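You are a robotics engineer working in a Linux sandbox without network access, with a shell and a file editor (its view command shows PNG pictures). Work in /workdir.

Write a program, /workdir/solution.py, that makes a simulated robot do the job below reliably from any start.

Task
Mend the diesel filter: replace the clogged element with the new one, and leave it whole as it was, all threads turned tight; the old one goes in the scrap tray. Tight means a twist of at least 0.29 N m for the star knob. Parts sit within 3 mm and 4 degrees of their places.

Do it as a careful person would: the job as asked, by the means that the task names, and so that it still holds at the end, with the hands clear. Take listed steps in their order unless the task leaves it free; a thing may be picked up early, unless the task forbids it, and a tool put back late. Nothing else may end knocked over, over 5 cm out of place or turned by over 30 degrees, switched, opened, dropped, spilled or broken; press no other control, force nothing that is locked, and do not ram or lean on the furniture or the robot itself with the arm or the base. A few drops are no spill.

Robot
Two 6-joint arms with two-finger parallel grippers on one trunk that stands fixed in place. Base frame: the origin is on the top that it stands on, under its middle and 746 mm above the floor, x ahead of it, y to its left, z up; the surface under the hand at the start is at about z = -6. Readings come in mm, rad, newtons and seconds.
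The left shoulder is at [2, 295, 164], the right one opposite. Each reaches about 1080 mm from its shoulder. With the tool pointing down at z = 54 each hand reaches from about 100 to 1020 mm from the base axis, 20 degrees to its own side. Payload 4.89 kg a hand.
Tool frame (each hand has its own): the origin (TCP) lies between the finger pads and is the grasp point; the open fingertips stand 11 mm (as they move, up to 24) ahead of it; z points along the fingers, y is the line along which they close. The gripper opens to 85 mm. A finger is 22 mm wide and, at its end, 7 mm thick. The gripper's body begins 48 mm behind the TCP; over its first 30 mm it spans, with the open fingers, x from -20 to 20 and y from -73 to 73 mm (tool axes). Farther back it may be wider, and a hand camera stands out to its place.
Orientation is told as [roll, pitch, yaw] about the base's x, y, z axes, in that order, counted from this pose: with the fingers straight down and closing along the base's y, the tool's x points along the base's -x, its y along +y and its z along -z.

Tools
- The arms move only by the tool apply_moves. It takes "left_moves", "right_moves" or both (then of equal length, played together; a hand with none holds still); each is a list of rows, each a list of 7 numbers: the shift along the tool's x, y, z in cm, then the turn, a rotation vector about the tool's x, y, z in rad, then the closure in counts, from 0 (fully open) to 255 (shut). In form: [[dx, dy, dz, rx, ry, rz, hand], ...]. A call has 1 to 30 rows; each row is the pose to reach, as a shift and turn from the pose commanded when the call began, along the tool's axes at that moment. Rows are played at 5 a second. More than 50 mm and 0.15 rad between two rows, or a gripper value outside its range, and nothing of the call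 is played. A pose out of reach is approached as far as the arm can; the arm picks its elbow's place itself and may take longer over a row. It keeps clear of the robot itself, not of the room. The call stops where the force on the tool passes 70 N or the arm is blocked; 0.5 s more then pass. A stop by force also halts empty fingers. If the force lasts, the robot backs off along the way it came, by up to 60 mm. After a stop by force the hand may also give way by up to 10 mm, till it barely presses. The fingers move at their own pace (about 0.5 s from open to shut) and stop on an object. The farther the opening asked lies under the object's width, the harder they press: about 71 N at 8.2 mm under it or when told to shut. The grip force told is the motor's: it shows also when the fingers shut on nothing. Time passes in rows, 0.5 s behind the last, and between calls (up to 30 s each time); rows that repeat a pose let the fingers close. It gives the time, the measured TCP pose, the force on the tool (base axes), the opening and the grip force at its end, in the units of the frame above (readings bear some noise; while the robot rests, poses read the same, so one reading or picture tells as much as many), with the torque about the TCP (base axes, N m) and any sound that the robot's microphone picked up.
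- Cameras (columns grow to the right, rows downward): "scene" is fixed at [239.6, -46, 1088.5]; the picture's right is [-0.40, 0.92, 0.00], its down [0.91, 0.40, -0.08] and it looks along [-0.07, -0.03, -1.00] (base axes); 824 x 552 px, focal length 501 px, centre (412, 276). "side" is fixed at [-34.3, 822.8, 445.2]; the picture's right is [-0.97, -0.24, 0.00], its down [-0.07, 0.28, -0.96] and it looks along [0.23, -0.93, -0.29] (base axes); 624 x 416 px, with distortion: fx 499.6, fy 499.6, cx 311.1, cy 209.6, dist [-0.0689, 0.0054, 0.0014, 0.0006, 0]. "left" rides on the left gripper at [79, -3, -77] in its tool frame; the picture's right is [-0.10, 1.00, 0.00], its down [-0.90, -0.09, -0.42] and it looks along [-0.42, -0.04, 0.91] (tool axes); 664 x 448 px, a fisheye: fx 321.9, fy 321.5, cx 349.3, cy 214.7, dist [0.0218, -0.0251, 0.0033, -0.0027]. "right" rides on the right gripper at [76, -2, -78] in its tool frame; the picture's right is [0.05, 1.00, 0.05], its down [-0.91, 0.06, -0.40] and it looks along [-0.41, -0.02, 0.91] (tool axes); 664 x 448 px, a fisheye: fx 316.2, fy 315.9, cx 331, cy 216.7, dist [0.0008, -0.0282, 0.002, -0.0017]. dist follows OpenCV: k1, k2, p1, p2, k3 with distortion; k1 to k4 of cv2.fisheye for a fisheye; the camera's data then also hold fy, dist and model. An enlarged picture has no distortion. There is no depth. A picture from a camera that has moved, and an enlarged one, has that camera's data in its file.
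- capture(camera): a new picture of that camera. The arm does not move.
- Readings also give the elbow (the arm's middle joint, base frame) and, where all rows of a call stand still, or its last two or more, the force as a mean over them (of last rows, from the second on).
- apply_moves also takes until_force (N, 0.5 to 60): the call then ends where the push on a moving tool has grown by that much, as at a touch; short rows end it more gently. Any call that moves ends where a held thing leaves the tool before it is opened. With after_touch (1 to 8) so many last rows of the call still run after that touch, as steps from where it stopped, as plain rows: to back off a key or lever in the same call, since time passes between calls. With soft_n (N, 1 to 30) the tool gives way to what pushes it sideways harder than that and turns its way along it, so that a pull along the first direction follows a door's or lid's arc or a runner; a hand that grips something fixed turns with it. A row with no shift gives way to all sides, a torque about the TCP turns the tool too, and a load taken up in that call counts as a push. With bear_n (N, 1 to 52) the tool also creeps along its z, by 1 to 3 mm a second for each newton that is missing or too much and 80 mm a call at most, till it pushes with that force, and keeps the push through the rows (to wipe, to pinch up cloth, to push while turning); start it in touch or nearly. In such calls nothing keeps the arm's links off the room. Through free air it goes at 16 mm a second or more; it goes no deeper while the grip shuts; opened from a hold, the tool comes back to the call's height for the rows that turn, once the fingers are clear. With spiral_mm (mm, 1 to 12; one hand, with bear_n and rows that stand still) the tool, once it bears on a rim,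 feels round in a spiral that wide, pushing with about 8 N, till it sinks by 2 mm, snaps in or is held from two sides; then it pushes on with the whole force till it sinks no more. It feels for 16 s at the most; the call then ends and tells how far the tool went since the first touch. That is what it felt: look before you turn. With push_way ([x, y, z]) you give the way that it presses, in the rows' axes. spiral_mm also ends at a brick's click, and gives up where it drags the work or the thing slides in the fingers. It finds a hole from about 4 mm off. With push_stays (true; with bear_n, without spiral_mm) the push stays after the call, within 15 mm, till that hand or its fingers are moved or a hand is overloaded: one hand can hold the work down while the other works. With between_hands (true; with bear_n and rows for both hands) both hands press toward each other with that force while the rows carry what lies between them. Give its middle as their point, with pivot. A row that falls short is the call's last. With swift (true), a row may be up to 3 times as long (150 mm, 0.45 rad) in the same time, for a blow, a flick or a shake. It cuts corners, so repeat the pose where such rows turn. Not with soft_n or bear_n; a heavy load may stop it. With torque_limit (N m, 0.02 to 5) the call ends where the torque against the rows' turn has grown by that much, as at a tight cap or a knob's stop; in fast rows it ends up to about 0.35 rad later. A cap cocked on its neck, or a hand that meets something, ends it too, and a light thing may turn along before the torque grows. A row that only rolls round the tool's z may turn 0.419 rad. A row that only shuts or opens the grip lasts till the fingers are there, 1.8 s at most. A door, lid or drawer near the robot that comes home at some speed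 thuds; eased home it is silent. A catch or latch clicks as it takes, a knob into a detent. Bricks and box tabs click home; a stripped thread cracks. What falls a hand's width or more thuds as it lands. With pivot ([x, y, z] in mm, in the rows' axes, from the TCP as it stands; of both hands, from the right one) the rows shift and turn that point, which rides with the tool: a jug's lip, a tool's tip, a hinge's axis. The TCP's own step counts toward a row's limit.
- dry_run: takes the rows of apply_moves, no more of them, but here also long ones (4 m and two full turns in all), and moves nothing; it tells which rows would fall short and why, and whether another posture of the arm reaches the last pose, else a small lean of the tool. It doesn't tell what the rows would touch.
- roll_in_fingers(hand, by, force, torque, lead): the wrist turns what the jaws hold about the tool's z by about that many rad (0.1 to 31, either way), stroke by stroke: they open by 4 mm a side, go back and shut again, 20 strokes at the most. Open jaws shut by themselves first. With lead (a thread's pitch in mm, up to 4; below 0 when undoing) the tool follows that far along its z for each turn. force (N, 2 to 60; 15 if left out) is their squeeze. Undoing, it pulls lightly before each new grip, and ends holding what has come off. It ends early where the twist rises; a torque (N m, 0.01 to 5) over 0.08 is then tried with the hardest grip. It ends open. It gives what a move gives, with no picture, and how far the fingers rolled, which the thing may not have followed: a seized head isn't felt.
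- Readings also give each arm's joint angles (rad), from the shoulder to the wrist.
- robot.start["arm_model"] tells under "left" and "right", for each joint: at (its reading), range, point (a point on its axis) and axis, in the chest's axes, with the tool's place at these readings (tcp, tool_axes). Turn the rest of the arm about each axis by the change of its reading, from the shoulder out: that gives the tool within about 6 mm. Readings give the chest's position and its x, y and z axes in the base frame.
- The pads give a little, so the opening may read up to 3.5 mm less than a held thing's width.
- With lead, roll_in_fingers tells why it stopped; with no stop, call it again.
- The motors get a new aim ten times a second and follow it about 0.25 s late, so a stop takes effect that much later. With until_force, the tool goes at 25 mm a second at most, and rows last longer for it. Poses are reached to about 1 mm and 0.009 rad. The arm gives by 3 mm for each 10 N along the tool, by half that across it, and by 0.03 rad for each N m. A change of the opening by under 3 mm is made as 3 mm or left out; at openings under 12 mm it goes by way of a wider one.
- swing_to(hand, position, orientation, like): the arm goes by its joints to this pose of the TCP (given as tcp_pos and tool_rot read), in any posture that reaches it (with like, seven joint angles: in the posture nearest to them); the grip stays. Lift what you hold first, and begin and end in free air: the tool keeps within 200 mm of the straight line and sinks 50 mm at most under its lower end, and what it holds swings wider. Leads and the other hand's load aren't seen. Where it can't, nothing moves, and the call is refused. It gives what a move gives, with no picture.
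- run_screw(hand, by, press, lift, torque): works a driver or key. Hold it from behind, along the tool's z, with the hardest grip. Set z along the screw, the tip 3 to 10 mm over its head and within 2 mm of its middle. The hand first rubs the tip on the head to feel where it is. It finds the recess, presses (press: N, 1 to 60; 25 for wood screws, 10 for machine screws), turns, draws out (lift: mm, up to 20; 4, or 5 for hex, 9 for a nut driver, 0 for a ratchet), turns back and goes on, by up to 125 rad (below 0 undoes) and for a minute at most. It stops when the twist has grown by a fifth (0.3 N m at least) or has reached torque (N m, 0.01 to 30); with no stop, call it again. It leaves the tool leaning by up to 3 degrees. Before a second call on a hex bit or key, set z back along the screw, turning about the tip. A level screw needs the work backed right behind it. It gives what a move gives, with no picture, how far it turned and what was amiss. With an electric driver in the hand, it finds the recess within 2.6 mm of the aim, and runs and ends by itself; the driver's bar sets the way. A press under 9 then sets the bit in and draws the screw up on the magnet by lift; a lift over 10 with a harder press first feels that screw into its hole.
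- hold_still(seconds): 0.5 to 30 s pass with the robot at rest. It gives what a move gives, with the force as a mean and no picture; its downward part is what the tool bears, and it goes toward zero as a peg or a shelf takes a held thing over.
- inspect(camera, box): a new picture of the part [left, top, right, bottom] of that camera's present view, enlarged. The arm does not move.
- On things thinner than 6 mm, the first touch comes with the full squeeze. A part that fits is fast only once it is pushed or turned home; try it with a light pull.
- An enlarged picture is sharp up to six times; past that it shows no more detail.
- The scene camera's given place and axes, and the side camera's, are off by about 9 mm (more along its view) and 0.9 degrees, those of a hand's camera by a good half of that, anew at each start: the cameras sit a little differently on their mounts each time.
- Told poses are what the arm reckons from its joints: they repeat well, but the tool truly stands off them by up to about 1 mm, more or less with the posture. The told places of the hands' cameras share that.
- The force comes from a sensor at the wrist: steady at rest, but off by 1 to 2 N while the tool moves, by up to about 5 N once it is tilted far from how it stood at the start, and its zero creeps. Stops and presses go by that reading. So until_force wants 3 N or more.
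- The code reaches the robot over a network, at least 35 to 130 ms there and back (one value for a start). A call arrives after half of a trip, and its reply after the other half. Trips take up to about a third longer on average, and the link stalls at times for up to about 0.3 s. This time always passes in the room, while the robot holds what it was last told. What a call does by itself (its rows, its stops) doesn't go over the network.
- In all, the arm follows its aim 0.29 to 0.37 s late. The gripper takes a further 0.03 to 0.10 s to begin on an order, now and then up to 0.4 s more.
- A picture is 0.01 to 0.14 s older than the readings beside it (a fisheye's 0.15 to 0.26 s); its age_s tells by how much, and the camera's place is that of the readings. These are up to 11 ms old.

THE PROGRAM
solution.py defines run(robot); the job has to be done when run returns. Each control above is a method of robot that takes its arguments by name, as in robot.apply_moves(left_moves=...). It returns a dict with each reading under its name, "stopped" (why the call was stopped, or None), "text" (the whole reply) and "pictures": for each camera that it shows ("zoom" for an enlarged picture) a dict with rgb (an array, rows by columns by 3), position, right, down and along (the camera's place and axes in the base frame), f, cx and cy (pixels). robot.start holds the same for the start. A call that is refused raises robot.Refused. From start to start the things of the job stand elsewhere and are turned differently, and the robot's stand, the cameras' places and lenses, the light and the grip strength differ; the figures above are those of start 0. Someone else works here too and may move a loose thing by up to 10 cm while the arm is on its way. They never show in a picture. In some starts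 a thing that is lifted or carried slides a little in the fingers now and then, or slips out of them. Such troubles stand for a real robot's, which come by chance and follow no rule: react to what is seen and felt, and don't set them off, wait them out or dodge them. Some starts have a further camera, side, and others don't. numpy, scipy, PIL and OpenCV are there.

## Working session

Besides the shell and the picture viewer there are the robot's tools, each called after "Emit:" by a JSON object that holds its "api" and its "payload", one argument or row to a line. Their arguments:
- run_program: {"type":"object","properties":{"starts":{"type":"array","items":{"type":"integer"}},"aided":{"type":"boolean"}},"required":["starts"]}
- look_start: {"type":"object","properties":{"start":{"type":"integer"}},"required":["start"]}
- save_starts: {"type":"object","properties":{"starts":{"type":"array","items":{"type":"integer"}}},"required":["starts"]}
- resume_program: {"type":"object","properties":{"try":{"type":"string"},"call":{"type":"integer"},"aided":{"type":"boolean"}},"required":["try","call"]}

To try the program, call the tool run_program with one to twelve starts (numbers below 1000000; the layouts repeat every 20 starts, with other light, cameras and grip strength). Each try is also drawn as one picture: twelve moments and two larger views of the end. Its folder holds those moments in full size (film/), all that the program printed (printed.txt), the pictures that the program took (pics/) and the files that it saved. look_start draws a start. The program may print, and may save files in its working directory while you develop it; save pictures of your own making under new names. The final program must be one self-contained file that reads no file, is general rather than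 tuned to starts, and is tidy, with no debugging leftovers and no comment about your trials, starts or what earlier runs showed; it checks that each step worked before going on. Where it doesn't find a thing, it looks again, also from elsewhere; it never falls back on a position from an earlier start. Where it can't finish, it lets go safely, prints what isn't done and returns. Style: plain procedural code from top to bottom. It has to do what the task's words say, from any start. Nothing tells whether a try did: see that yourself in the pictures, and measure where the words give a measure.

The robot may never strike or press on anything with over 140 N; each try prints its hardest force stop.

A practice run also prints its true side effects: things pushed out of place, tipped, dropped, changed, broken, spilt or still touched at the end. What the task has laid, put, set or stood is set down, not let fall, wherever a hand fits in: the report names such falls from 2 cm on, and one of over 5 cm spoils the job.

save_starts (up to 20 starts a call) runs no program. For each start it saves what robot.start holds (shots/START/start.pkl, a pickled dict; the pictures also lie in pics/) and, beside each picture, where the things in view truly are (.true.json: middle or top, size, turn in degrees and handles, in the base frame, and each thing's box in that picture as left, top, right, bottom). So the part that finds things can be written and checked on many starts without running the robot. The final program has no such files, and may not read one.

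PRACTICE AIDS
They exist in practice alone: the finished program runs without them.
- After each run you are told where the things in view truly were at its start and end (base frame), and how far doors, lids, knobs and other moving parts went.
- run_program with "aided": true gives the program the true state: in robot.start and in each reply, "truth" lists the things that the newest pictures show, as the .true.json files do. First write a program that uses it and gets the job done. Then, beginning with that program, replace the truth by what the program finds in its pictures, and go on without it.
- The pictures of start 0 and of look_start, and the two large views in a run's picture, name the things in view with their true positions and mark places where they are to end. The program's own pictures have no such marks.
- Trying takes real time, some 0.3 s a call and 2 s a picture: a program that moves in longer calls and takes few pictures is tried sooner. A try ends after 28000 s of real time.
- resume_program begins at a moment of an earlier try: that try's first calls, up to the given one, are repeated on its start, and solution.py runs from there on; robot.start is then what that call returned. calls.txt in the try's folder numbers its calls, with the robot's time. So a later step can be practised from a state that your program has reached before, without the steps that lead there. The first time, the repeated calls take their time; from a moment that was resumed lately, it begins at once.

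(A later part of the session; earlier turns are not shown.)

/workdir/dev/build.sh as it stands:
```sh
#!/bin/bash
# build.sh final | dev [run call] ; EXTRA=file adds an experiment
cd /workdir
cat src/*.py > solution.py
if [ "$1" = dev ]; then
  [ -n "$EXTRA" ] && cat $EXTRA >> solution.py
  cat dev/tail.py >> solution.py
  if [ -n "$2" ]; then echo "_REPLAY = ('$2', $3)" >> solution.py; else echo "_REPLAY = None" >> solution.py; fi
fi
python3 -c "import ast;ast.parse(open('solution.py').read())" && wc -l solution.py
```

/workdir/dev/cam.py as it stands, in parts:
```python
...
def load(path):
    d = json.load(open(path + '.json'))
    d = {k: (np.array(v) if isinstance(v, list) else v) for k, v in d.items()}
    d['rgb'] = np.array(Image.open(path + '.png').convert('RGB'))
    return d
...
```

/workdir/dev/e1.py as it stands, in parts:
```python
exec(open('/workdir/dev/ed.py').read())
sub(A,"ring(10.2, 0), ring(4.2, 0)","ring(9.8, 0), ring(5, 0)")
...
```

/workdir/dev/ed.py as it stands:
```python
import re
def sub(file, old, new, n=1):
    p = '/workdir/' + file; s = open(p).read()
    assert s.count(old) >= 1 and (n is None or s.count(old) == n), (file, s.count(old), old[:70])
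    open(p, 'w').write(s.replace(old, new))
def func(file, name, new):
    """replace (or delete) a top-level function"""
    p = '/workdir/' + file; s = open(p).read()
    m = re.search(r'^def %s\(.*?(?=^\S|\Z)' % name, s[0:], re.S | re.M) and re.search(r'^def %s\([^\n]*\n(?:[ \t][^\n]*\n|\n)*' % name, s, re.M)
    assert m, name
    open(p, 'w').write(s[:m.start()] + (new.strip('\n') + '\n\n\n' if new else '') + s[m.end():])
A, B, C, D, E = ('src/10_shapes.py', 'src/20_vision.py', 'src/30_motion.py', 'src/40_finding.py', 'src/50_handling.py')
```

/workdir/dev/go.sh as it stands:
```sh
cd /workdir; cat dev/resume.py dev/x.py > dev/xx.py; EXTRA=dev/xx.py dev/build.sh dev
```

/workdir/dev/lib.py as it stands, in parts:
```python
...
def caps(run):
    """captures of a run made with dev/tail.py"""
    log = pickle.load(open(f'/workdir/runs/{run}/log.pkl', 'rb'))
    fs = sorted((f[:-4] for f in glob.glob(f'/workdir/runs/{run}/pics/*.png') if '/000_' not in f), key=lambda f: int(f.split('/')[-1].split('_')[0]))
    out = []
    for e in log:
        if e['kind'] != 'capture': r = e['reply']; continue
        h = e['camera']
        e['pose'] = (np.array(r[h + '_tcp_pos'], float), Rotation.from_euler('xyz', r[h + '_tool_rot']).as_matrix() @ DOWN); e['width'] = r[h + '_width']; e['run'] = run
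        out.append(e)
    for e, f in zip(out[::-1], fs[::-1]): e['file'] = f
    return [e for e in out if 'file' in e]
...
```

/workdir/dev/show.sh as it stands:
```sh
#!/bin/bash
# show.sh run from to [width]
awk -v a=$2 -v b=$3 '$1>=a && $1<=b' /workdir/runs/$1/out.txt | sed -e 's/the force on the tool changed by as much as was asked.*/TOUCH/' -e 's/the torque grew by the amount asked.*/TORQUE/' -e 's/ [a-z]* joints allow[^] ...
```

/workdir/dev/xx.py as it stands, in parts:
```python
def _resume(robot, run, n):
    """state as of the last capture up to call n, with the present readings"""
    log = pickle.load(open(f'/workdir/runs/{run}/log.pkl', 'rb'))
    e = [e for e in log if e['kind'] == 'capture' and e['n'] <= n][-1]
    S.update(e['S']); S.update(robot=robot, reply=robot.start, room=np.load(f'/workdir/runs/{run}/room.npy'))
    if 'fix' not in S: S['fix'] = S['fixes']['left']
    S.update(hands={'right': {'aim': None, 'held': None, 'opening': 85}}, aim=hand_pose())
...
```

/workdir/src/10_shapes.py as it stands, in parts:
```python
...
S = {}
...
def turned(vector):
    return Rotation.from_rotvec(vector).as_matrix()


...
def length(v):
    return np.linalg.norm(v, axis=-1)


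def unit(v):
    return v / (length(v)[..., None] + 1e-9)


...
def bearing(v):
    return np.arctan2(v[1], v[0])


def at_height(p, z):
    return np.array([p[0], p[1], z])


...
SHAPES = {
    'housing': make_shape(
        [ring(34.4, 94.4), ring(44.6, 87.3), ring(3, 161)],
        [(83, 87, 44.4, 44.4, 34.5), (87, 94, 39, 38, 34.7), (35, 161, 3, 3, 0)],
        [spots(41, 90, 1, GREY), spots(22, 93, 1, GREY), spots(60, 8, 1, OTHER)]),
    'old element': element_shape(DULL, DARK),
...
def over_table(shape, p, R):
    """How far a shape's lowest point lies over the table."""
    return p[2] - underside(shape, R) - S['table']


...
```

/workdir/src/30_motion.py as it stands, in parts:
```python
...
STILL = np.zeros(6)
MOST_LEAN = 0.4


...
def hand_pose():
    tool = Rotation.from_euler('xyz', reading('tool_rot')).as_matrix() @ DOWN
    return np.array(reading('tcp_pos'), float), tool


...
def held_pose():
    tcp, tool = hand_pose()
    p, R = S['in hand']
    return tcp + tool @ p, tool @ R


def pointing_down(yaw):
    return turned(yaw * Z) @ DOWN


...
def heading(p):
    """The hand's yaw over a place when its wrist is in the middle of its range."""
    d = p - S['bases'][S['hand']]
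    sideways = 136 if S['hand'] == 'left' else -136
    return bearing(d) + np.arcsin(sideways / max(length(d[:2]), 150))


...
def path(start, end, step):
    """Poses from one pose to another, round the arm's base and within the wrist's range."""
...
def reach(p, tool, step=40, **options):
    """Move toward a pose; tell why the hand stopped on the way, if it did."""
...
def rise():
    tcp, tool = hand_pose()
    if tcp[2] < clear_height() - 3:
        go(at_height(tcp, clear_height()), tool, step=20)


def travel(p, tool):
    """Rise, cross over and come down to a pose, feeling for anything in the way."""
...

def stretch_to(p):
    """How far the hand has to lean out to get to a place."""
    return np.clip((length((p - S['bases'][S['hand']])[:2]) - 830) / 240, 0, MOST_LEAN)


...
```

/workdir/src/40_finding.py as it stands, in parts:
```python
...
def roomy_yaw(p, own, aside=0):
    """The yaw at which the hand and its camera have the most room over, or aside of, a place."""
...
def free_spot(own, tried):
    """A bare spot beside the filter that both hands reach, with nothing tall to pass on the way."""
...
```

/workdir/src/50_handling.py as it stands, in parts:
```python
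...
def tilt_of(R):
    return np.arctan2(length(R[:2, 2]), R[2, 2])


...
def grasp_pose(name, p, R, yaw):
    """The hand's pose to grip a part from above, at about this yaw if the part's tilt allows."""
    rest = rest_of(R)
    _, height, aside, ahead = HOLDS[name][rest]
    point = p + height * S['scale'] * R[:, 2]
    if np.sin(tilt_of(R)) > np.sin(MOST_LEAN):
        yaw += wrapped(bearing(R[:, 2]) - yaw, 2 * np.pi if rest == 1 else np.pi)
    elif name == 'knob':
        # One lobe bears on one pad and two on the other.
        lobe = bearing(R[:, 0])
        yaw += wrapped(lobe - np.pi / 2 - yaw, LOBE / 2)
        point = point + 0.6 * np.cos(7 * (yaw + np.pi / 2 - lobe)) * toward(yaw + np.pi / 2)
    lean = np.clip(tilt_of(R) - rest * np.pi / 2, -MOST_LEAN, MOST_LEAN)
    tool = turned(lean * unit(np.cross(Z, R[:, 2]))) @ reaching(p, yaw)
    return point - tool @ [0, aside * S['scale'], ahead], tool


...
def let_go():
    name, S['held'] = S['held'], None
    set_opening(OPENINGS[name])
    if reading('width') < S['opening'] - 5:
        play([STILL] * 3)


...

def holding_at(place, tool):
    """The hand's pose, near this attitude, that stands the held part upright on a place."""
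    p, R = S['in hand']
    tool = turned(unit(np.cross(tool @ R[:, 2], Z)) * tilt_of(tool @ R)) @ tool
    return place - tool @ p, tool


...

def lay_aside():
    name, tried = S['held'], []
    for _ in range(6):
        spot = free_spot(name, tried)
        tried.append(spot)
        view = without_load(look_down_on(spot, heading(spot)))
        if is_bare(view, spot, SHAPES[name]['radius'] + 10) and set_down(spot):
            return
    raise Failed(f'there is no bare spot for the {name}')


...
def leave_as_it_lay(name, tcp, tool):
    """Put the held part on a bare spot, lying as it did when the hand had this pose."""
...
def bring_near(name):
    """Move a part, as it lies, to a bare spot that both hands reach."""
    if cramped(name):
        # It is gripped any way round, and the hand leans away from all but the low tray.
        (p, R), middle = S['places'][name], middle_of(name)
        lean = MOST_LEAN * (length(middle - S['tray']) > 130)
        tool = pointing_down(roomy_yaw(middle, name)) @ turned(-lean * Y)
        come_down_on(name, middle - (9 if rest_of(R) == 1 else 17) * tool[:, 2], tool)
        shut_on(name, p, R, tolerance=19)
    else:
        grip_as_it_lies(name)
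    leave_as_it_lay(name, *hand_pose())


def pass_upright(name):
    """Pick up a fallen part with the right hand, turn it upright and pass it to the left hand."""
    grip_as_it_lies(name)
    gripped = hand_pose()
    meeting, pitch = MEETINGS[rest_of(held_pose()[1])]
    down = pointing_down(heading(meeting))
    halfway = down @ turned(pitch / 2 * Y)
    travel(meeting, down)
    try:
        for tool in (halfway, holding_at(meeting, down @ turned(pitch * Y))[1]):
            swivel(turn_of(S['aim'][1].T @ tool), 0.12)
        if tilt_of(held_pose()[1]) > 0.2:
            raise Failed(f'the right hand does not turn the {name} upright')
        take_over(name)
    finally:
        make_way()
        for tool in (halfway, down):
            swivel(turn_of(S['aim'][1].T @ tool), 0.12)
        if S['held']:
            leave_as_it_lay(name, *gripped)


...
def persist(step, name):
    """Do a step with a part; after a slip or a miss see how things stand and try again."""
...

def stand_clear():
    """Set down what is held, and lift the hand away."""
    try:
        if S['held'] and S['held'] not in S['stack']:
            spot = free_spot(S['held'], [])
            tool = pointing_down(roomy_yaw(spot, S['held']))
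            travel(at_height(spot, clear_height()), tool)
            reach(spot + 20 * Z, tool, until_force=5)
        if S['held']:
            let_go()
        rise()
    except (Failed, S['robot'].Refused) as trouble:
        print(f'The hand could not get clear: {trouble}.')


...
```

Emit:
{"api": "resume_program", "payload": {
  "try": "043_start91",
  "call": 149,
  "aided": true
}}

```text
start 91: the program ran to its end; ended at 338 s after 21 calls; force stops 0; side effects: none; picture: runs/044_start91/film.png
truly, at the start (base frame, mm): diesel filter housing middle [376.0, -68.0, 80.0], turned -94.0 degrees; element middle [233.0, -273.0, 40.0], turned -27.0 degrees; filter cover middle [376.0, -68.0, 115.0], turned -94.0 degrees; star knob middle [376.0, -67.0, 157.0], turned 72.0 degrees; scrap top [331.0, 209.0, 0.0], turned -84.0 degrees; leaflet middle [590.0, -52.0, 139.0], turned -95.0 degrees; diesel element carton middle [619.0, 354.0, 43.0], turned -143.0 degrees; scrap tray middle [331.0, 209.0, 15.0], turned -84.0 degrees
truly, at the end (base frame, mm): diesel filter housing middle [374.0, -70.0, 80.0], turned -93.0 degrees; element middle [233.0, -273.0, 40.0], turned -27.0 degrees; filter cover middle [374.0, -69.0, 115.0], turned -93.0 degrees; star knob middle [167.0, 55.0, 8.0], turned -169.0 degrees; scrap top [331.0, 209.0, 0.0], turned -84.0 degrees; scrap tray middle [331.0, 209.0, 15.0], turned -84.0 degrees; timing gear middle [99.0, 269.0, 9.0], turned -79.0 degrees; leaflet middle [590.0, -52.0, 139.0], turned -95.0 degrees
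calls 21 cpu 15
```

```bash
cd /workdir && dev/show.sh 044_start91 1 21 130 | grep -v "> "; cat > dev/x.py <<'EOF'


def run(robot):
    _resume(robot, '043_start86', 234)
    persist(fit, 'knob')
    stand_clear()
EOF
dev/go.sh
```

```text
 1 291 . 2 [375.6,-69.1,226.9] [0.002,-0.001,-1.763] F [0.3,0.2,0.1] Tz -0.01 w 64.5 0.2 
 2 292 = search [0.22,0.21,0.21,0.18,0.17,0.16,0.16,0.15]
 2 292 = search_fallen [0.85]
 2 292 = see_loose knob True [370.53 -72.83 161.63] [0.12 0.53 0.84] err [-0.95 -1.26 2.06] 22
 3 292 . 2 [371.9,-66.6,226.7] [0.003,-0.001,-1.763] F [0.5,0.2,0.4] Tz -0.01 w 64.5 0.0 
 4 296 = search [0.24,0.21,0.2,0.2,0.17,0.17,0.15,0.11]
 4 296 = search_fallen [0.89]
 4 296 = see_loose knob True [370.66 -73.98 160.92] [0.11 0.54 0.84] err [-0.98 -2.31 1.31] 22
 5 296 . 3 [372.2,-66.8,224.9] [-0.003,0.003,-1.566] F [0.4,-0.5,0.3] Tz -0.01 w 64.5 0.1 
 6 300 = search [0.22,0.21,0.2,0.2,0.17,0.17,0.16,0.15]
 6 300 = search_fallen [0.93]
 6 300 = see_loose knob True [371.74 -73.41 160.37] [0.05 0.51 0.86] err [-0.65 -2.08 1.03] 22
 7 300 . 5 [373.7,-47.9,215.6] [0.002,-0.401,-1.665] F [-0.5,-0.5,0.7] Tz 0.01 w 64.5 0.1 
 8 305 . 2 {'uf': 6} [372.4,-59.3,187.6] [0.002,-0.4,-1.663] F [0.2,-0.4,1.0] Tz -0.02 w 64.5 0.1 
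 9 307 = search []
 9 307 = search_fallen [0.87,0.47,0.46]
 9 307 = see_loose knob True [375.26 -70.56 158.14] [-0.1 0.35 0.93] err [ 0.98 -1.19 -0.31] 22
 10 307 . 1 [374.2,-59.2,188.7] [-0.002,-0.401,-1.658] F [4.2,-0.8,1.9] Tz 0.05 w 42.0 46.6 
 11 314 . 2 {'uf': 10} [373.2,-59.5,224.5] [-0.009,-0.401,-1.658] F [-0.3,-0.7,-0.5] Tz 0.0 w 41.1 44.1 
 11 316 = free_spot [170. 55. -4.8]
 12 316 . 10 [200.7,15.6,234.6] [-0.003,0.0,-0.916] F [0.9,-0.5,-0.3] Tz 0.0 w 41.1 44.0 
 13 319 = is_bare True
 14 319 . 3 [173.4,58.1,224.7] [-0.132,-0.047,-0.913] F [0.5,-0.6,-0.5] Tz -0.02 w 41.1 43.9 
 15 321 . 5 {'uf': 8} [173.6,58.0,72.2] [-0.132,-0.047,-0.913] F [0.5,0.3,-0.4] Tz 0.0 w 41.1 43.6 
 16 328 = see_held knob True [ 1.21 1.39 33.18] lean [-3.15 -7.61] err [-1.01 0.93 -1.19] 4
 17 328 . 2 [172.1,57.9,68.1] [-0.131,-0.056,-0.913] F [0.2,0.0,-0.2] Tz 0.01 w 41.1 43.3 
 18 330 . 2 {'uf': 5} [171.4,57.4,43.1] [-0.131,-0.057,-0.913] F [0.5,-0.3,-0.1] Tz 0.0 w 41.1 43.1 
 19 332 . 13 {'uf': 5} [171.9,56.8,29.0] [-0.131,-0.057,-0.913] F [0.6,-0.6,0.3] Tz -0.01 w 41.1 43.4 row 10: TOUCH
 19 334 = lower_onto True gap 0.7
 20 334 . 1 [171.9,56.8,28.9] [-0.131,-0.057,-0.913] F [0.2,-0.5,0.0] Tz 0.0 w 64.0 0.1 
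 21 335 . 11 [171.8,56.9,217.7] [-0.131,-0.057,-0.913] F [0.4,-0.5,-0.1] Tz -0.02 w 64.0 0.1 
1669 solution.py
```

Emit:
{"api": "resume_program", "payload": {
  "try": "043_start86",
  "call": 234,
  "aided": true
}}

```text
start 86: the program ran to its end; ended at 529 s after 25 calls; force stops 0; side effects: df knob is still touched; picture: runs/045_start86/film.png
truly, at the start (base frame, mm): diesel filter housing middle [339.0, -34.0, 82.0], turned -92.0 degrees; element middle [449.0, -211.0, 42.0], turned 64.0 degrees; filter cover middle [339.0, -34.0, 117.0], turned -92.0 degrees; star knob middle [339.0, -35.0, 159.0], turned -92.0 degrees; scrap top [376.0, 226.0, 2.0], turned -94.0 degrees; diesel element carton middle [585.0, 356.0, 46.0], turned -128.0 degrees; leaflet middle [653.0, 19.0, 141.0], turned -92.0 degrees; scrap tray middle [376.0, 226.0, 17.0], turned -94.0 degrees
truly, at the end (base frame, mm): diesel filter housing middle [337.0, -33.0, 82.0], turned -92.0 degrees; element middle [337.0, -34.0, 77.0], turned 68.0 degrees; filter cover middle [337.0, -34.0, 117.0], turned 144.0 degrees; star knob middle [346.0, -266.0, 219.0], turned 160.0 degrees; clogged element middle [376.0, 226.0, 46.0], turned -58.0 degrees; scrap top [376.0, 226.0, 2.0], turned -94.0 degrees; leaflet middle [653.0, 19.0, 141.0], turned -92.0 degrees
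Trying again: the hand did not get to [ 330. -245.   40.]: stopped in row 6 (left hand): the arm was blocked (forearm on something outside); the commanded pose is now the measured one.
Trying again: the hand did not get to [ 337. -250.  219.]: out of reach.
Trying again: the hand did not get to [ 337. -250.  219.]: out of reach.
Trying again: the hand did not get to [ 337. -250.  219.]: out of reach.
Trying again: the hand did not get to [ 337. -250.  219.]: out of reach.
CRASH Failed('the hand did not get to [ 337. -250.  219.]: out of reach') [('take', 1455), ('lay_aside', 1162), ('set_down', 1145), ('travel', 635), ('go', 614)]
calls 25 cpu 3
```

```bash
cd /workdir && dev/show.sh 045_start86 1 14 300 | grep -v "> "
```

```text
 1 475 . 12 [103.3,-309.9,228.9] [-0.002,0.002,-1.925] F [0.0,0.2,-0.8] Tz -0.01 w 64.5 0.2 
 2 479 = search [0.49,0.48,0.48,0.46,0.45,0.41,0.37,0.3]
 2 479 = search_fallen [0.82]
 2 479 = see_loose knob True [ 100.51 -320.17 18.86] [ 0.18 0.97 -0.15] err [ 0.81 -4.09 0.98] 90
 2 479 = free_spot [ 330. -245. -3.06]
 2 479 = free_spot [ 330. -245. -3.06]
 3 479 . 5 [108.8,-294.3,219.4] [0.004,-0.402,-1.921] F [-0.4,-0.4,-0.5] Tz 0.0 w 64.5 0.0 
 4 483 . 6 {'uf': 8} [108.7,-294.3,52.5] [0.004,-0.402,-1.921] F [0.1,-0.4,-0.3] Tz 0.0 w 64.5 0.0 
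 5 490 . 2 {'uf': 6} [104.8,-304.9,24.9] [0.003,-0.4,-1.922] F [0.0,-0.3,-1.0] Tz 0.0 w 64.5 0.1 
 6 492 . 1 [104.9,-304.9,25.2] [0.003,-0.401,-1.922] F [0.3,0.1,0.1] Tz 0.0 w 42.9 31.4 
 6 494 = free_spot [ 330. -245. -3.06]
 7 494 . 11 [105.1,-304.8,219.0] [0.004,-0.4,-1.922] F [-0.2,-0.4,-1.3] Tz 0.0 w 42.9 31.0 
 8 497 . 11 [330.6,-244.3,219.1] [0.004,-0.4,-0.989] F [-0.3,-0.7,-0.5] Tz 0.06 w 42.9 30.7 
 9 500 . 6 {'uf': 8} [332.3,-247.8,50.3] [0.004,-0.415,-0.99] F [0.3,-0.3,-1.3] Tz 0.02 w 42.9 31.2 the left forearm leant on something,up to 73 N | hardest press of base,trunk or arm so far: 73 N | stops so far: 1 | row 6: the arm was blocked (forearm on something outside); the commanded pose is no
 9 508 !! leave_as_it_lay Failed('the hand did not get to [ 330. -245. 40.]: row 6: the arm was blocked (forearm on something outside); the commanded pose is now the measured one')
 10 508 . 10 [332.2,-247.6,218.8] [0.003,-0.414,-0.989] F [0.5,-0.3,-0.9] Tz 0.0 w 42.9 31.1 the left forearm leant on something,up to 5 N | hardest press of base,trunk or arm so far: 73 N | stops so far: 1
 10 511 = free_spot [ 330. -245. -3.06]
 11 511 . 5 [357.1,-286.5,228.5] [0.002,-0.005,-0.989] F [-0.4,0.6,-0.9] Tz 0.0 w 42.9 30.9 hardest press of base,trunk or arm so far: 73 N | stops so far: 1
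 12 513 = is_bare True
 13 513 . 12 [349.7,-272.1,224.4] [-0.085,0.452,-1.012] F [0.6,0.1,-1.0] Tz 0.01 w 42.9 30.5 left hand out of reach,approached as far as the arm can: row 5 (row 5: joint 3 at its end (1 is at the shoulder); short by 3.0 mm and 0.14 rad) | hardest press of base,trunk or arm so far: 73 N | stops so fa
 13 514 !! set_down Failed('the hand did not get to [ 337. -250. 219.]: out of reach')
 13 514 = free_spot [ 330. -245. -3.06]
 14 514 . 5 [357.0,-287.6,229.5] [0.007,-0.005,-0.991] F [-0.5,-0.1,-1.0] Tz 0.0 w 42.9 30.9 hardest press of base,trunk or arm so far: 73 N | stops so far: 1
```

```bash
cd /workdir && cat > /tmp/e.py <<'EOF'
exec(open('/workdir/dev/ed.py').read())
sub(C, "MOST_LEAN = 0.4\n", """SLIGHT_LEAN = 0.18

# How far each arm's plane lies to the left of its hand.
SIDEWAYS = {'left': 136, 'right': -136}
""")
sub(C, """    sideways = 136 if S['hand'] == 'left' else -136
    return bearing(d) + np.arcsin(sideways / max""", """    return bearing(d) + np.arcsin(SIDEWAYS[S['hand']] / max""")
sub(C, "def stretch_to(p):", '''def most_lean(p):
    """How far the hand may lean at a place: only slightly where its wrist is over the filter."""
    wrist = p + turned(heading(p) * Z) @ [-190, SIDEWAYS[S['hand']] / 2, 0]
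    return SLIGHT_LEAN if length((wrist - S['housing'])[:2]) < 160 else 0.4


def stretch_to(p):''')
sub(C, "0, MOST_LEAN)", "0, most_lean(p))")
sub(E, "np.sin(MOST_LEAN)", "np.sin(most_lean(p))")
sub(E, "-MOST_LEAN, MOST_LEAN)", "-most_lean(p), most_lean(p))")
sub(E, "lean = MOST_LEAN *", "lean = most_lean(middle) *")
func(E, 'holding_at', '''
def holding_at(place, tool, lean=SLIGHT_LEAN):
    """The hand's pose, within a lean of this attitude, that stands the held part on a place."""
    p, R = S['in hand']
    tool = turned(unit(np.cross(tool @ R[:, 2], Z)) * min(tilt_of(tool @ R), lean)) @ tool
    return place - tool @ p, tool
''')
sub(E, "holding_at(meeting, down @ turned(pitch * Y))[1]", "holding_at(meeting, down @ turned(pitch * Y), 1.0)[1]")
func(E, 'leave_as_it_lay', '')
sub(E, "def lay_aside():", '''def let_settle():
    """Put the held part on a bare spot however it hangs in the fingers."""
    name, (p, R) = S['held'], S['in hand']
    spot = free_spot(name, [])
    _, tool = holding_at(spot, pointing_down(roomy_yaw(spot, name)))
    travel(at_height(spot, 20 - over_table(SHAPES[name], tool @ p, tool @ R)), tool)
    reach(spot + 20 * Z, tool, step=2, until_force=5)
    S['places'][name] = held_pose()
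    let_go()
    rise()


def lay_aside():''')
sub(E, "    leave_as_it_lay(name, *hand_pose())\n", "    let_settle()\n")
sub(E, "            leave_as_it_lay(name, *gripped)\n", "            let_settle()\n")
sub(E, "    gripped = hand_pose()\n", "")
sub(E, """> 0.15:
        lay_aside()
""", """> 0.15:
        let_settle()
""")
func(E, 'stand_clear', '''
def stand_clear():
    """Set down what is held, and lift the hand away."""
    try:
        if S['held'] in S['stack']:
            let_go()
        elif S['held']:
            let_settle()
        rise()
    except (Failed, S['robot'].Refused) as trouble:
        print(f'The hand could not get clear: {trouble}.')
''')
sub('dev/tail.py', 'leave_as_it_lay', 'let_settle')
EOF
python3 /tmp/e.py; grep -n "MOST_LEAN\|leave_as" src/*.py; dev/go.sh
```

```text
1673 solution.py
```

Emit:
{"api": "resume_program", "payload": {
  "try": "043_start86",
  "call": 234,
  "aided": true
}}

```text
start 86: the program ran to its end; ended at 558 s after 36 calls; force stops 0; side effects: none; picture: runs/046_start86/film.png
truly, at the start (base frame, mm): diesel filter housing middle [339.0, -34.0, 82.0], turned -92.0 degrees; element middle [449.0, -211.0, 42.0], turned 64.0 degrees; filter cover middle [339.0, -34.0, 117.0], turned -92.0 degrees; star knob middle [339.0, -35.0, 159.0], turned -92.0 degrees; scrap top [376.0, 226.0, 2.0], turned -94.0 degrees; diesel element carton middle [585.0, 356.0, 46.0], turned -128.0 degrees; leaflet middle [653.0, 19.0, 141.0], turned -92.0 degrees; scrap tray middle [376.0, 226.0, 17.0], turned -94.0 degrees
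truly, at the end (base frame, mm): diesel filter housing middle [338.0, -33.0, 82.0], turned -92.0 degrees; filter cover middle [339.0, -34.0, 117.0], turned 144.0 degrees; star knob middle [339.0, -33.0, 168.0], turned 34.0 degrees; clogged element middle [376.0, 226.0, 46.0], turned -58.0 degrees; scrap top [376.0, 226.0, 2.0], turned -94.0 degrees; leaflet middle [653.0, 19.0, 141.0], turned -92.0 degrees; scrap tray middle [376.0, 226.0, 17.0], turned -94.0 degrees; timing gear middle [164.0, 262.0, 11.0], turned -88.0 degrees
calls 36 cpu 5
```

```bash
cd /workdir && cat > dev/drops.py <<'EOF'


_play = play
_Q = {'n': 0}
def play(rows, **o):
    rows = np.array(rows)
    rng = _Q.setdefault('rng', np.random.default_rng(int(S['robot'].start['pictures']['left']['rgb'].sum())))
    if (S['held'] and 'bear_n' not in o and length(rows[-1][:3]) > 25 and rows[-1][2] < 15 and _Q['n'] < 6
            and rng.random() < {'knob': 0.3, 'cover': 0.15}.get(S['held'], 0.25)):
        _Q['n'] += 1
        k = rng.integers(1, len(rows)); shut = int(np.clip(3 * (85 - S['opening']), 0, 255)); wide = int(3 * (85 - S['held width'] - 8))
        moves = [r + [shut if i < k else wide] for i, r in enumerate((rows[:k + 3] / [10, 10, 10, 1, 1, 1]).tolist())]
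        S['reply'] = S['robot'].apply_moves(**{S['hand'] + '_moves': moves}); S['aim'] = hand_pose()
        _play([STILL]); _play([STILL] * 3)
        return 'drop failed'
    return _play(rows, **o)
def tighten(): pass
EOF
EXTRA=dev/drops.py dev/build.sh dev
```

```text
1652 solution.py
```

Emit:
{"api": "run_program", "payload": {
  "starts": [100,101,102,103,104,105,106,107],
  "aided": true
}}

```text
start 100: the program ran to its end; ended at 519 s after 254 calls; force stops 0; side effects: none; picture: runs/047_start100/film.png
truly, at the start (base frame, mm): diesel filter housing middle [214.0, -53.0, 75.0], turned -177.0 degrees; element middle [91.0, -223.0, 36.0], turned 20.0 degrees; filter cover middle [214.0, -53.0, 109.0], turned -177.0 degrees; star knob middle [213.0, -53.0, 150.0], turned -124.0 degrees; scrap top [251.0, 182.0, -2.0], turned -93.0 degrees; leaflet middle [516.0, -66.0, 122.0], turned -92.0 degrees
truly, at the end (base frame, mm): diesel filter housing middle [213.0, -50.0, 75.0], turned -180.0 degrees; element middle [213.0, -50.0, 70.0], turned 32.0 degrees; filter cover middle [213.0, -50.0, 109.0], turned 77.0 degrees; star knob middle [214.0, -49.0, 155.0], turned 22.0 degrees; clogged element middle [251.0, 183.0, 40.0], turned -43.0 degrees; scrap top [251.0, 182.0, -2.0], turned -93.0 degrees; leaflet middle [518.0, -66.0, 122.0], turned -92.0 degrees; scrap tray middle [251.0, 182.0, 11.0], turned -93.0 degrees
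Trying again: the knob slipped out of the fingers.
Trying again: the cover slipped out of the fingers.
Trying again: the old element slipped out of the fingers.
Trying again: the cover slipped out of the fingers.
The element is replaced and the filter is whole again.
calls 254 cpu 62

start 101: the program ran to its end; ended at 591 s after 241 calls; force stops 0; side effects: df old was dropped, not set down; picture: runs/047_start101/film.png
truly, at the start (base frame, mm): diesel filter housing middle [142.0, -109.0, 69.0], turned -101.0 degrees; element middle [-1.0, -276.0, 32.0], turned -147.0 degrees; filter cover middle [142.0, -109.0, 101.0], turned -101.0 degrees; star knob middle [141.0, -109.0, 140.0], turned -168.0 degrees; scrap top [223.0, 211.0, -4.0], turned -110.0 degrees; leaflet middle [436.0, -132.0, 120.0], turned -99.0 degrees
truly, at the end (base frame, mm): diesel filter housing middle [145.0, -110.0, 69.0], turned -101.0 degrees; element middle [-1.0, -276.0, 32.0], turned -147.0 degrees; filter cover middle [221.0, 35.0, 18.0], turned -82.0 degrees; star knob middle [250.0, -498.0, 3.0], turned -112.0 degrees; clogged element middle [231.0, 211.0, 22.0], turned -113.0 degrees; scrap top [223.0, 211.0, -4.0], turned -110.0 degrees
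Trying again: the knob slipped out of the fingers.
Trying again: the old element slipped out of the fingers.
Trying again: the old element slipped out of the fingers.
Trying again: the hand did not get to [240. 206. 198.]: out of reach.
Trying again: the hand did not get to [240. 206. 198.]: out of reach.
Trying again: the hand did not get to [241. 206. 198.]: out of reach.
Stopped: the hand did not get to [240. 208. 198.]: out of reach. Not done: scrapping the clogged element, fitting the new element, fitting the cover, fitting the knob, tightening the knob
calls 241 cpu 86

start 102: the program ran to its end; ended at 595 s after 305 calls; force stops 0; side effects: df knob on the floor; picture: runs/047_start102/film.png
truly, at the start (base frame, mm): diesel filter housing middle [440.0, -43.0, 72.0], turned -92.0 degrees; element middle [217.0, -35.0, 36.0], turned 64.0 degrees; filter cover middle [440.0, -43.0, 103.0], turned -92.0 degrees; star knob middle [441.0, -43.0, 142.0], turned 52.0 degrees; scrap top [324.0, 226.0, 0.0], turned -103.0 degrees; leaflet middle [644.0, 50.0, 120.0], turned -91.0 degrees; scrap tray middle [324.0, 226.0, 13.0], turned -103.0 degrees; diesel element carton middle [515.0, 458.0, 46.0], turned -119.0 degrees
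truly, at the end (base frame, mm): 
Trying again: the knob slipped out of the fingers.
Trying again: the new element slipped out of the fingers.
Trying again: the knob slipped out of the fingers.
Trying again: the knob slipped out of the fingers.
Stopped: the hand did not get to [485. -69. 209.]: out of reach. Not done: fitting the knob, tightening the knob
calls 305 cpu 23

start 103: the program ran to its end; ended at 729 s after 310 calls; force stops 2, the hardest at 81 N; side effects: df new was dropped, not set down; picture: runs/047_start103/film.png
truly, at the start (base frame, mm): diesel filter housing middle [223.0, -72.0, 76.0], turned -161.0 degrees; element middle [250.0, -230.0, 36.0], turned 130.0 degrees; filter cover middle [223.0, -72.0, 111.0], turned -161.0 degrees; star knob middle [222.0, -72.0, 152.0], turned -161.0 degrees; scrap top [242.0, 257.0, -3.0], turned -98.0 degrees; leaflet middle [532.0, 64.0, 129.0], turned -92.0 degrees; diesel element carton middle [436.0, 362.0, 44.0], turned -134.0 degrees
truly, at the end (base frame, mm): diesel filter housing middle [225.0, -73.0, 76.0], turned -161.0 degrees; element middle [399.0, 549.0, 22.0], turned 8.0 degrees; filter cover middle [190.0, 95.0, 21.0], turned -162.0 degrees; star knob middle [317.0, 95.0, 5.0], turned -7.0 degrees; clogged element middle [243.0, 258.0, 41.0], turned -42.0 degrees; scrap top [242.0, 257.0, -3.0], turned -98.0 degrees; leaflet middle [532.0, 64.0, 129.0], turned -92.0 degrees
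Trying again: the old element slipped out of the fingers.
Trying again: the new element slipped out of the fingers.
Trying again: the new element slipped out of the fingers.
Trying again: the new element slipped out of the fingers.
Trying again: the new element slipped out of the fingers.
Trying again: the new element slipped out of the fingers.
Stopped: the hand did not get to [ 253. -115.  222.]: stopped in row 4 (right hand): the force on the tool passed its limit at 81 N (the readings are from after the stop) (hand on the other arm); the commanded pose is now the measured one. Not done: fitting the new element, fitting the cover, fitting the knob, tightening the knob
calls 310 cpu 32

start 104: the program ran to its end; ended at 741 s after 222 calls; force stops 0; side effects: df knob on the floor; picture: runs/047_start104/film.png
truly, at the start (base frame, mm): diesel filter housing middle [283.0, -88.0, 81.0], turned -59.0 degrees; element middle [315.0, -289.0, 42.0], turned 142.0 degrees; filter cover middle [283.0, -88.0, 116.0], turned -59.0 degrees; star knob middle [284.0, -89.0, 157.0], turned -59.0 degrees; scrap top [329.0, 139.0, 3.0], turned -90.0 degrees; leaflet middle [581.0, -175.0, 137.0], turned -98.0 degrees; diesel element carton middle [524.0, 275.0, 48.0], turned 156.0 degrees; scrap tray middle [329.0, 139.0, 17.0], turned -90.0 degrees
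truly, at the end (base frame, mm): diesel filter housing middle [288.0, -87.0, 81.0], turned -59.0 degrees; element middle [315.0, -289.0, 42.0], turned 142.0 degrees; filter cover middle [288.0, -87.0, 116.0], turned -59.0 degrees; star knob middle [-948.0, -927.0, -729.0], turned -20.0 degrees; scrap top [329.0, 139.0, 3.0], turned -90.0 degrees; scrap tray middle [329.0, 139.0, 17.0], turned -90.0 degrees; diesel element carton middle [524.0, 275.0, 48.0], turned 156.0 degrees; leaflet middle [581.0, -175.0, 137.0], turned -98.0 degrees
Trying again: the knob slipped out of the fingers.
Trying again: the knob is not found.
Trying again: the knob is not found.
Trying again: the knob is not found.
Trying again: the knob is not found.
Stopped: the knob is not found. Not done: taking off the knob, taking off the cover, scrapping the clogged element, fitting the new element, fitting the cover, fitting the knob, tightening the knob
calls 222 cpu 398

start 105: the program ran to its end; ended at 746 s after 334 calls; force stops 0; side effects: none; picture: runs/047_start105/film.png
truly, at the start (base frame, mm): diesel filter housing middle [330.0, -62.0, 78.0], turned -88.0 degrees; element middle [199.0, -202.0, 38.0], turned 139.0 degrees; filter cover middle [330.0, -62.0, 113.0], turned -88.0 degrees; star knob middle [330.0, -61.0, 156.0], turned 125.0 degrees; scrap top [305.0, 215.0, -1.0], turned -86.0 degrees; leaflet middle [534.0, 118.0, 126.0], turned -78.0 degrees; diesel element carton middle [554.0, 443.0, 48.0], turned 180.0 degrees; scrap tray middle [305.0, 215.0, 13.0], turned -86.0 degrees
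truly, at the end (base frame, mm): diesel filter housing middle [330.0, -62.0, 78.0], turned -88.0 degrees; element middle [331.0, -63.0, 73.0], turned 168.0 degrees; filter cover middle [330.0, -62.0, 113.0], turned -88.0 degrees; star knob middle [330.0, -63.0, 161.0], turned -142.0 degrees; clogged element middle [302.0, 216.0, 42.0], turned -44.0 degrees; scrap top [305.0, 215.0, -1.0], turned -86.0 degrees; leaflet middle [534.0, 118.0, 126.0], turned -78.0 degrees; scrap tray middle [305.0, 215.0, 13.0], turned -86.0 degrees
Trying again: the knob slipped out of the fingers.
Trying again: the knob slipped out of the fingers.
Trying again: the knob slipped out of the fingers.
Trying again: the fingers do not get round the knob.
The element is replaced and the filter is whole again.
calls 334 cpu 84

start 106: the program ran to its end; ended at 765 s after 345 calls; force stops 0; side effects: none; picture: runs/047_start106/film.png
truly, at the start (base frame, mm): diesel filter housing middle [339.0, -34.0, 82.0], turned -92.0 degrees; element middle [449.0, -211.0, 42.0], turned 64.0 degrees; filter cover middle [339.0, -34.0, 117.0], turned -92.0 degrees; star knob middle [339.0, -35.0, 159.0], turned -92.0 degrees; scrap top [376.0, 226.0, 2.0], turned -94.0 degrees; leaflet middle [653.0, 19.0, 141.0], turned -92.0 degrees; diesel element carton middle [585.0, 356.0, 46.0], turned -128.0 degrees; scrap tray middle [376.0, 226.0, 17.0], turned -94.0 degrees
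truly, at the end (base frame, mm): diesel filter housing middle [347.0, -33.0, 82.0], turned -92.0 degrees; element middle [347.0, -33.0, 77.0], turned 46.0 degrees; filter cover middle [347.0, -33.0, 117.0], turned -78.0 degrees; star knob middle [205.0, -223.0, 10.0], turned -59.0 degrees; clogged element middle [378.0, 227.0, 46.0], turned 22.0 degrees; scrap top [376.0, 226.0, 2.0], turned -94.0 degrees
Trying again: the cover slipped out of the fingers.
Trying again: the knob slipped out of the fingers.
Trying again: the knob slipped out of the fingers.
Trying again: the fingers do not get round the knob.
Trying again: the fingers do not get round the knob.
Trying again: the fingers do not get round the knob.
Stopped: the fingers do not get round the knob. Not done: fitting the knob, tightening the knob
calls 345 cpu 39

start 107: the program ran to its end; ended at 442 s after 209 calls; force stops 1, the hardest at 103 N; side effects: df cover is still touched; picture: runs/047_start107/film.png
truly, at the start (base frame, mm): diesel filter housing middle [391.0, -148.0, 83.0], turned -79.0 degrees; element middle [247.0, -139.0, 43.0], turned -29.0 degrees; filter cover middle [391.0, -148.0, 119.0], turned -79.0 degrees; star knob middle [391.0, -149.0, 160.0], turned -79.0 degrees; scrap top [338.0, 121.0, 3.0], turned -93.0 degrees; leaflet middle [637.0, -80.0, 142.0], turned -95.0 degrees; diesel element carton middle [633.0, 262.0, 48.0], turned 179.0 degrees; scrap tray middle [338.0, 121.0, 15.0], turned -93.0 degrees
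truly, at the end (base frame, mm): diesel filter housing middle [387.0, -149.0, 83.0], turned -79.0 degrees; element middle [387.0, -150.0, 79.0], turned -54.0 degrees; filter cover middle [189.0, -21.0, 420.0], turned 112.0 degrees; star knob middle [247.0, -254.0, 12.0], turned 15.0 degrees; clogged element middle [338.0, 122.0, 47.0], turned -13.0 degrees; scrap top [338.0, 121.0, 3.0], turned -93.0 degrees
Trying again: the cover slipped out of the fingers.
Trying again: the hand did not get to [199. -30. 400.]: stopped in row 8 (left hand): the force on the tool passed its limit at 103 N (the readings are from after the stop); the commanded pose is now the measured one.
Stopped: the hand did not get to [ 420. -187.  230.]: out of reach. Not done: fitting the cover, fitting the knob, tightening the knob
calls 209 cpu 30
```

```bash
cd /workdir && f() { n=$(grep -m1 "$2" runs/$1/out.txt | awk '{print $1}'); dev/show.sh $1 $((n-$3)) $((n+${4:-0})) 260 | grep -v "search\|free_spot" | sed -e 's/ F \[[^]]*\] Tz [-0-9.]*//' -e 's/out of reach,approached as far as the arm can//' -e 's/; the commanded.*//'; echo; }; declare -f f > dev/f.sh; f 047_start101 "240. 206" 3; f 047_start102 "485. -69" 16 ; f 047_start103 "253. -115" 14
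```

```text
168 349 . 24 [351.0,-895.8,401.0] [0.002,-0.021,-0.658] w 85.0 0.0 
169 354 . 24 [630.8,-193.8,400.2] [-0.042,0.012,1.384] w 85.0 0.0 
170 360 . 16 [272.4,193.4,401.0] [-0.004,0.05,2.636] w 85.0 0.0 right hand : row 15 (row 15: the arm would meet the other arm; short by 35.0 mm and 0.07 rad)
171 363 . 7 [271.6,193.8,391.0] [-0.004,0.049,2.635] w 85.0 0.1 right hand : row 1 (row 1: the arm would meet the other arm; short by 24.0 mm and 0.0 rad)
171 364 !! come_down_on Failed('the hand did not get to [240. 206. 198.]: out of reach')
171 364 > park

289 553 . 2 {'uf': 6} [230.8,-59.5,549.4] [-0.002,0.001,-0.583] w 53.3 0.0 
291 555 . 2 [230.8,-59.5,549.3] [-0.002,0.002,-0.591] w 53.3 0.0 
292 557 . 1 [230.7,-59.9,549.7] [-0.007,0.002,-0.594] w 36.7 76.2 
293 558 . 1 [230.4,-58.9,519.5] [3.138,0.0,-2.36] w 64.4 0.1 
294 560 . 4 [230.2,-59.2,459.6] [3.138,0.0,-2.36] w 64.4 0.0 
295 561 . 3 [230.8,-59.6,599.4] [-0.007,0.002,-0.592] w 36.7 75.8 
296 562 . 24 [358.4,582.3,598.8] [-0.004,0.002,0.925] w 45.4 0.0 heard: thud,thud,thud
297 568 . 1 [358.5,582.2,598.8] [-0.004,0.002,0.925] w 0.0 60.3 heard: thud,thud
297 570 !! pass_upright Failed('the knob slipped out of the fingers')
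297 570 > park
298 570 . 6 [358.8,582.2,400.3] [-0.004,0.002,0.925] w 0.0 60.9 
299 572 . 24 [-252.7,793.5,401.4] [-0.003,0.0,2.559] w 0.0 60.3 
300 577 . 3 [-315.1,749.7,400.5] [0.002,-0.002,2.696] w 0.0 61.0 
301 578 . 1 [-315.1,749.7,400.5] [0.002,-0.002,2.696] w 64.4 0.1 
301 580 > check_seat knob
302 580 . 24 [352.0,901.1,400.2] [0.002,0.002,1.276] w 64.4 0.1 
303 585 . 24 [643.5,193.9,399.4] [0.002,0.002,-0.148] w 64.4 0.1 
304 590 . 9 [484.7,-69.1,399.0] [0.0,0.0,-0.644] w 64.4 0.0 
305 593 . 6 [485.7,-69.0,233.7] [0.0,0.002,-0.643] w 64.4 0.1 left hand : row 5 (row 5: the arm would meet the other arm; short by 25.0 mm and 0.0 rad)
305 595 !! check_seat Failed('the hand did not get to [485. -69. 209.]: out of reach')
305 595 > stand_clear

296 692 . 2 [294.6,37.3,557.1] [-0.002,-0.003,-0.743] w 74.1 0.0 
297 693 . 1 [294.6,37.2,557.6] [-0.002,-0.005,-0.742] w 56.7 25.4 
298 695 . 1 [288.8,30.8,499.3] [-2.352,-1.571,-3.105] w 85.3 0.0 
299 696 . 4 [247.6,-13.2,499.0] [-2.847,-1.571,-2.609] w 85.3 0.0 
300 697 . 3 [294.5,37.0,607.1] [-0.002,-0.003,-0.744] w 56.7 24.7 
301 699 . 12 [435.5,414.2,602.9] [-0.004,-0.004,0.352] w 66.0 0.0 heard: thud,thud,thud
302 702 . 1 [435.5,414.0,602.8] [-0.004,-0.004,0.351] w 49.9 0.1 
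302 703 !! pass_upright Failed('the new element slipped out of the fingers')
302 703 > park
303 703 . 7 [435.0,414.0,400.1] [-0.004,-0.004,0.351] w 49.7 0.2 
304 705 . 24 [-43.1,876.6,403.0] [0.002,-0.002,2.091] w 49.9 0.0 
305 711 . 9 [-316.1,750.5,402.0] [0.0,-0.006,2.693] w 49.9 0.0 
306 714 . 1 [-316.0,750.5,402.0] [0.0,-0.005,2.691] w 85.3 0.0 
306 715 > check_seat new element
307 715 . 24 [426.6,804.2,400.1] [0.003,0.0,1.068] w 85.3 0.1 
308 720 . 24 [449.3,16.9,400.5] [0.005,0.002,-0.56] w 85.3 0.2 
309 726 . 7 [309.4,-88.2,403.6] [-0.014,0.005,-0.881] w 85.3 0.0 stops so far: 1,the hardest at 70 N | row 7 (right hand): the force on the tool passed its limit at 70 N (the readings are from after the stop) (hand on the other arm); 
310 728 . 6 [296.5,-94.8,370.4] [-0.071,0.049,-0.92] w 85.3 0.0 left hand : row 3 (row 3: the arm would meet the other arm; short by 35.0 mm and 0.017 rad) | stops so far: 2,the hardest at 8
310 729 !! check_seat Failed('the hand did not get to [ 253. -115. 222.]: row 4 (right hand): the force on the tool passed its limit at 81 N (the readings are from after the stop) (hand on the other arm)
310 729 > stand_clear
```

```bash
cd /workdir && sleep 1; f() { n=$(grep -m1 "$2" runs/$1/out.txt | awk '{print $1}'); dev/show.sh $1 $((n-$3)) $((n+${4:-0})) 260 | grep -v "search\|free_spot" | sed -e 's/ F \[[^]]*\] Tz [-0-9.]*//' -e 's/out of reach,approached as far as the arm can//' -e 's/; the commanded.*//'; echo; }; f 047_start105 "do not get round" 4;  f 047_start106 "do not get round" 4; f 047_start107 "199. -30" 12
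```

```text
260 527 . 6 [351.9,-180.1,213.7] [0.0,-0.005,1.684] w 64.5 0.0 
261 532 . 5 {'uf': 8} [351.9,-180.4,63.2] [0.0,-0.005,1.683] w 64.5 0.0 
262 539 = see_loose knob True [ 357.25 -191.62 3.05] [-0.36 0.71 0.6 ] err [ 1.81 -0.85 -1.57] 47
262 539 > come_down_on knob
263 539 . 6 [347.7,-172.3,55.9] [0.0,0.176,2.037] w 64.5 0.0 
264 549 . 2 {'uf': 6} [348.7,-173.9,46.1] [0.0,0.174,2.037] w 64.5 0.0 row 1: TOUCH
264 550 !! come_down_on Failed('the fingers do not get round the knob')

269 516 . 24 [369.6,-643.9,399.6] [-0.002,0.007,-1.155] w 64.4 0.1 
270 521 . 17 [225.9,-195.8,399.6] [0.025,-0.007,0.173] w 64.4 0.0 
271 526 . 6 [204.9,-223.6,220.3] [0.024,-0.002,0.182] w 64.4 0.0 
272 527 . 6 {'uf': 8} [205.1,-223.6,52.2] [0.024,-0.002,0.182] w 64.4 0.1 
273 535 . 2 {'uf': 6} [205.8,-223.4,40.2] [0.024,-0.002,0.182] w 64.4 0.0 right hand : row 1 (row 1: the arm would meet the robot's body; short by 18.0 mm and 0.0 rad)
273 536 !! come_down_on Failed('the fingers do not get round the knob')
273 536 > park

194 414 . 14 [229.5,-59.7,520.1] [-3.138,0.005,-2.356] w 5.6 90.3 
194 417 > take_over cover
195 417 . 23 [198.3,-28.6,632.2] [0.007,-0.005,-0.783] w 53.2 0.1 
197 422 . 2 [197.9,-29.6,632.2] [0.005,-0.005,-0.784] w 53.2 0.0 
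198 424 . 3 {'uf': 6} [198.0,-29.7,591.2] [0.007,-0.002,-0.784] w 53.2 0.0 
200 426 . 2 [198.1,-29.6,592.3] [0.007,-0.002,-0.784] w 53.2 0.0 
201 428 . 1 [198.4,-29.3,592.6] [0.005,0.0,-0.784] w 36.8 91.9 
202 430 . 1 [229.4,-59.7,519.8] [-3.138,-0.002,-2.356] w 64.0 0.5 
203 431 . 4 [229.2,-59.7,460.1] [-3.138,-0.002,-2.356] w 64.0 0.1 
204 432 . 3 [198.4,-29.4,642.3] [0.005,-0.001,-0.784] w 45.2 0.1 heard: thud
205 434 . 1 [198.9,-29.9,642.3] [0.005,-0.001,-0.784] w 0.0 74.4 
205 435 !! pass_upright Failed('the cover slipped out of the fingers')
205 435 > park
206 435 . 8 [208.4,-39.0,456.9] [0.0,-0.077,-0.787] w 0.0 82.1 stops so far: 1,the hardest at 103 N | row 8: the force on the tool passed its limit at 103 N (the readings are from after the stop)
206 437 !! park Failed('the hand did not get to [199. -30. 400.]: row 8: the force on the tool passed its limit at 103 N (the readings are from after the stop)
```

```bash
cd /workdir && cat > dev/t23.py <<'EOF'
import pickle, glob, numpy as np, os
N = {'old element': 'clogged element', 'new element': 'element', 'cover': 'filter cover', 'knob': 'star knob'}
for run in sorted(glob.glob('runs/0*')):
    if not os.path.exists(run + '/out.txt') or int(run[5:8]) > 46: continue
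    lines = [l for l in open(run + '/out.txt') if '!!' in l and 'slipped' in l]
    if not lines: continue
    log = pickle.load(open(run + '/log.pkl', 'rb'))
    for l in lines:
        n = int(l.split()[0]); name = l.split("the ")[1].split(' slipped')[0]
        e = next(e for e in log if e['n'] == n); p = np.array(e['reply']['left_tcp_pos'])
        t = next((e['truth'][N[name]] for e in log if e['n'] > n and e['kind'] == 'capture' and N[name] in e['truth']), None)
        print(run[5:], name, l.split()[3], 'z %.0f' % p[2], t and ('went %.0f z %.0f tilt %s' % (np.linalg.norm((t['centre'] - p)[:2]), t['centre'][2], t.get('tilt'))))
EOF
timeout 200 python3 dev/t23.py; dev/show.sh 047_start105 263 264 150; dev/show.sh 047_start105 265 300 150 | grep "see_loose\|> [bpw]"
```

```text
021_start31 knob pass_upright z 518 None
022_start31 knob take z 109 went 5 z 8 tilt 0
023_start31 knob pass_upright z 518 None
024_start31 knob pass_upright z 518 went 514 z 8 tilt 180
026_start31 knob pass_upright z 520 None
034_start70 cover take z 172 went 8 z 27 tilt 0
034_start70 cover take z 196 went 8 z 27 tilt 0
034_start71 cover lift_off z 242 went 1 z 115 tilt 0
034_start71 cover take z 162 went 25 z 25 tilt 0
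034_start72 cover take z 143 went 13 z 25 tilt 0
034_start73 cover lift_off z 180 went 0 z 110 tilt 0
034_start73 knob take z 114 went 11 z 5 tilt 0
034_start73 knob take z 113 went 3 z 5 tilt 0
034_start76 knob lift_off z 213 went 1 z 167 tilt 0
035_start73 cover find_filter z 263 went 69 z 21 tilt 180
035_start82 cover lift_off z 158 went 2 z 103 tilt 0
035_start82 cover take z 239 went 5 z 22 tilt 0
043_start85 new element take z 200 went 13 z 38 tilt 0
043_start85 new element take z 174 went 1 z 38 tilt 0
043_start85 knob take z 127 went 79 z 7 tilt 180
043_start86 knob lay_aside z 229 went 290 z 16 tilt 90
043_start86 cover lift_off z 264 went 0 z 117 tilt 0
043_start86 cover lay_aside z 272 went 58 z 27 tilt 0
043_start91 knob lift_off z 224 went 1 z 164 tilt 0
043_start91 knob lift_off z 224 went 4 z 170 tilt 22
043_start92 cover take z 156 went 21 z 25 tilt 0
263 539 . 6 [347.7,-172.3,55.9] [0.0,0.176,2.037] F [0.8,-0.2,0.0] Tz 0.0 w 64.5 0.0 
264 549 . 2 {'uf': 6} [348.7,-173.9,46.1] [0.0,0.174,2.037] F [0.8,0.3,-0.4] Tz -0.01 w 64.5 0.0 row 1: TOUCH
264 550 !! come_down_on Failed('the fingers do not get round the knob')
271 563 > pick_up knob
273 568 = see_loose knob True [ 356.56 -187.67 1.55] [-0.36 0.64 0.68] err [ 1.18 2.19 -2.07] 47
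276 578 = see_loose knob True [ 356.82 -187.78 1.92] [-0.38 0.61 0.69] err [ 1.15 1.78 -1.59] 47
279 590 = see_loose knob True [ 355.04 -167.08 29.04] [ 0.44 -0.72 -0.54] err [ 9.47 6.13 10.38] 47
282 602 = see_loose knob True [ 356.26 -187.82 1.59] [-0.34 0.65 0.68] err [ 1.04 2.13 -2.04] 47
285 619 = see_loose knob True [ 350.54 -196.63 4.39] [-0.3 0.78 0.55] err [-4.12 -5.03 -0.86] 47
285 619 > with_right_hand knob
288 636 > pass_upright knob
```

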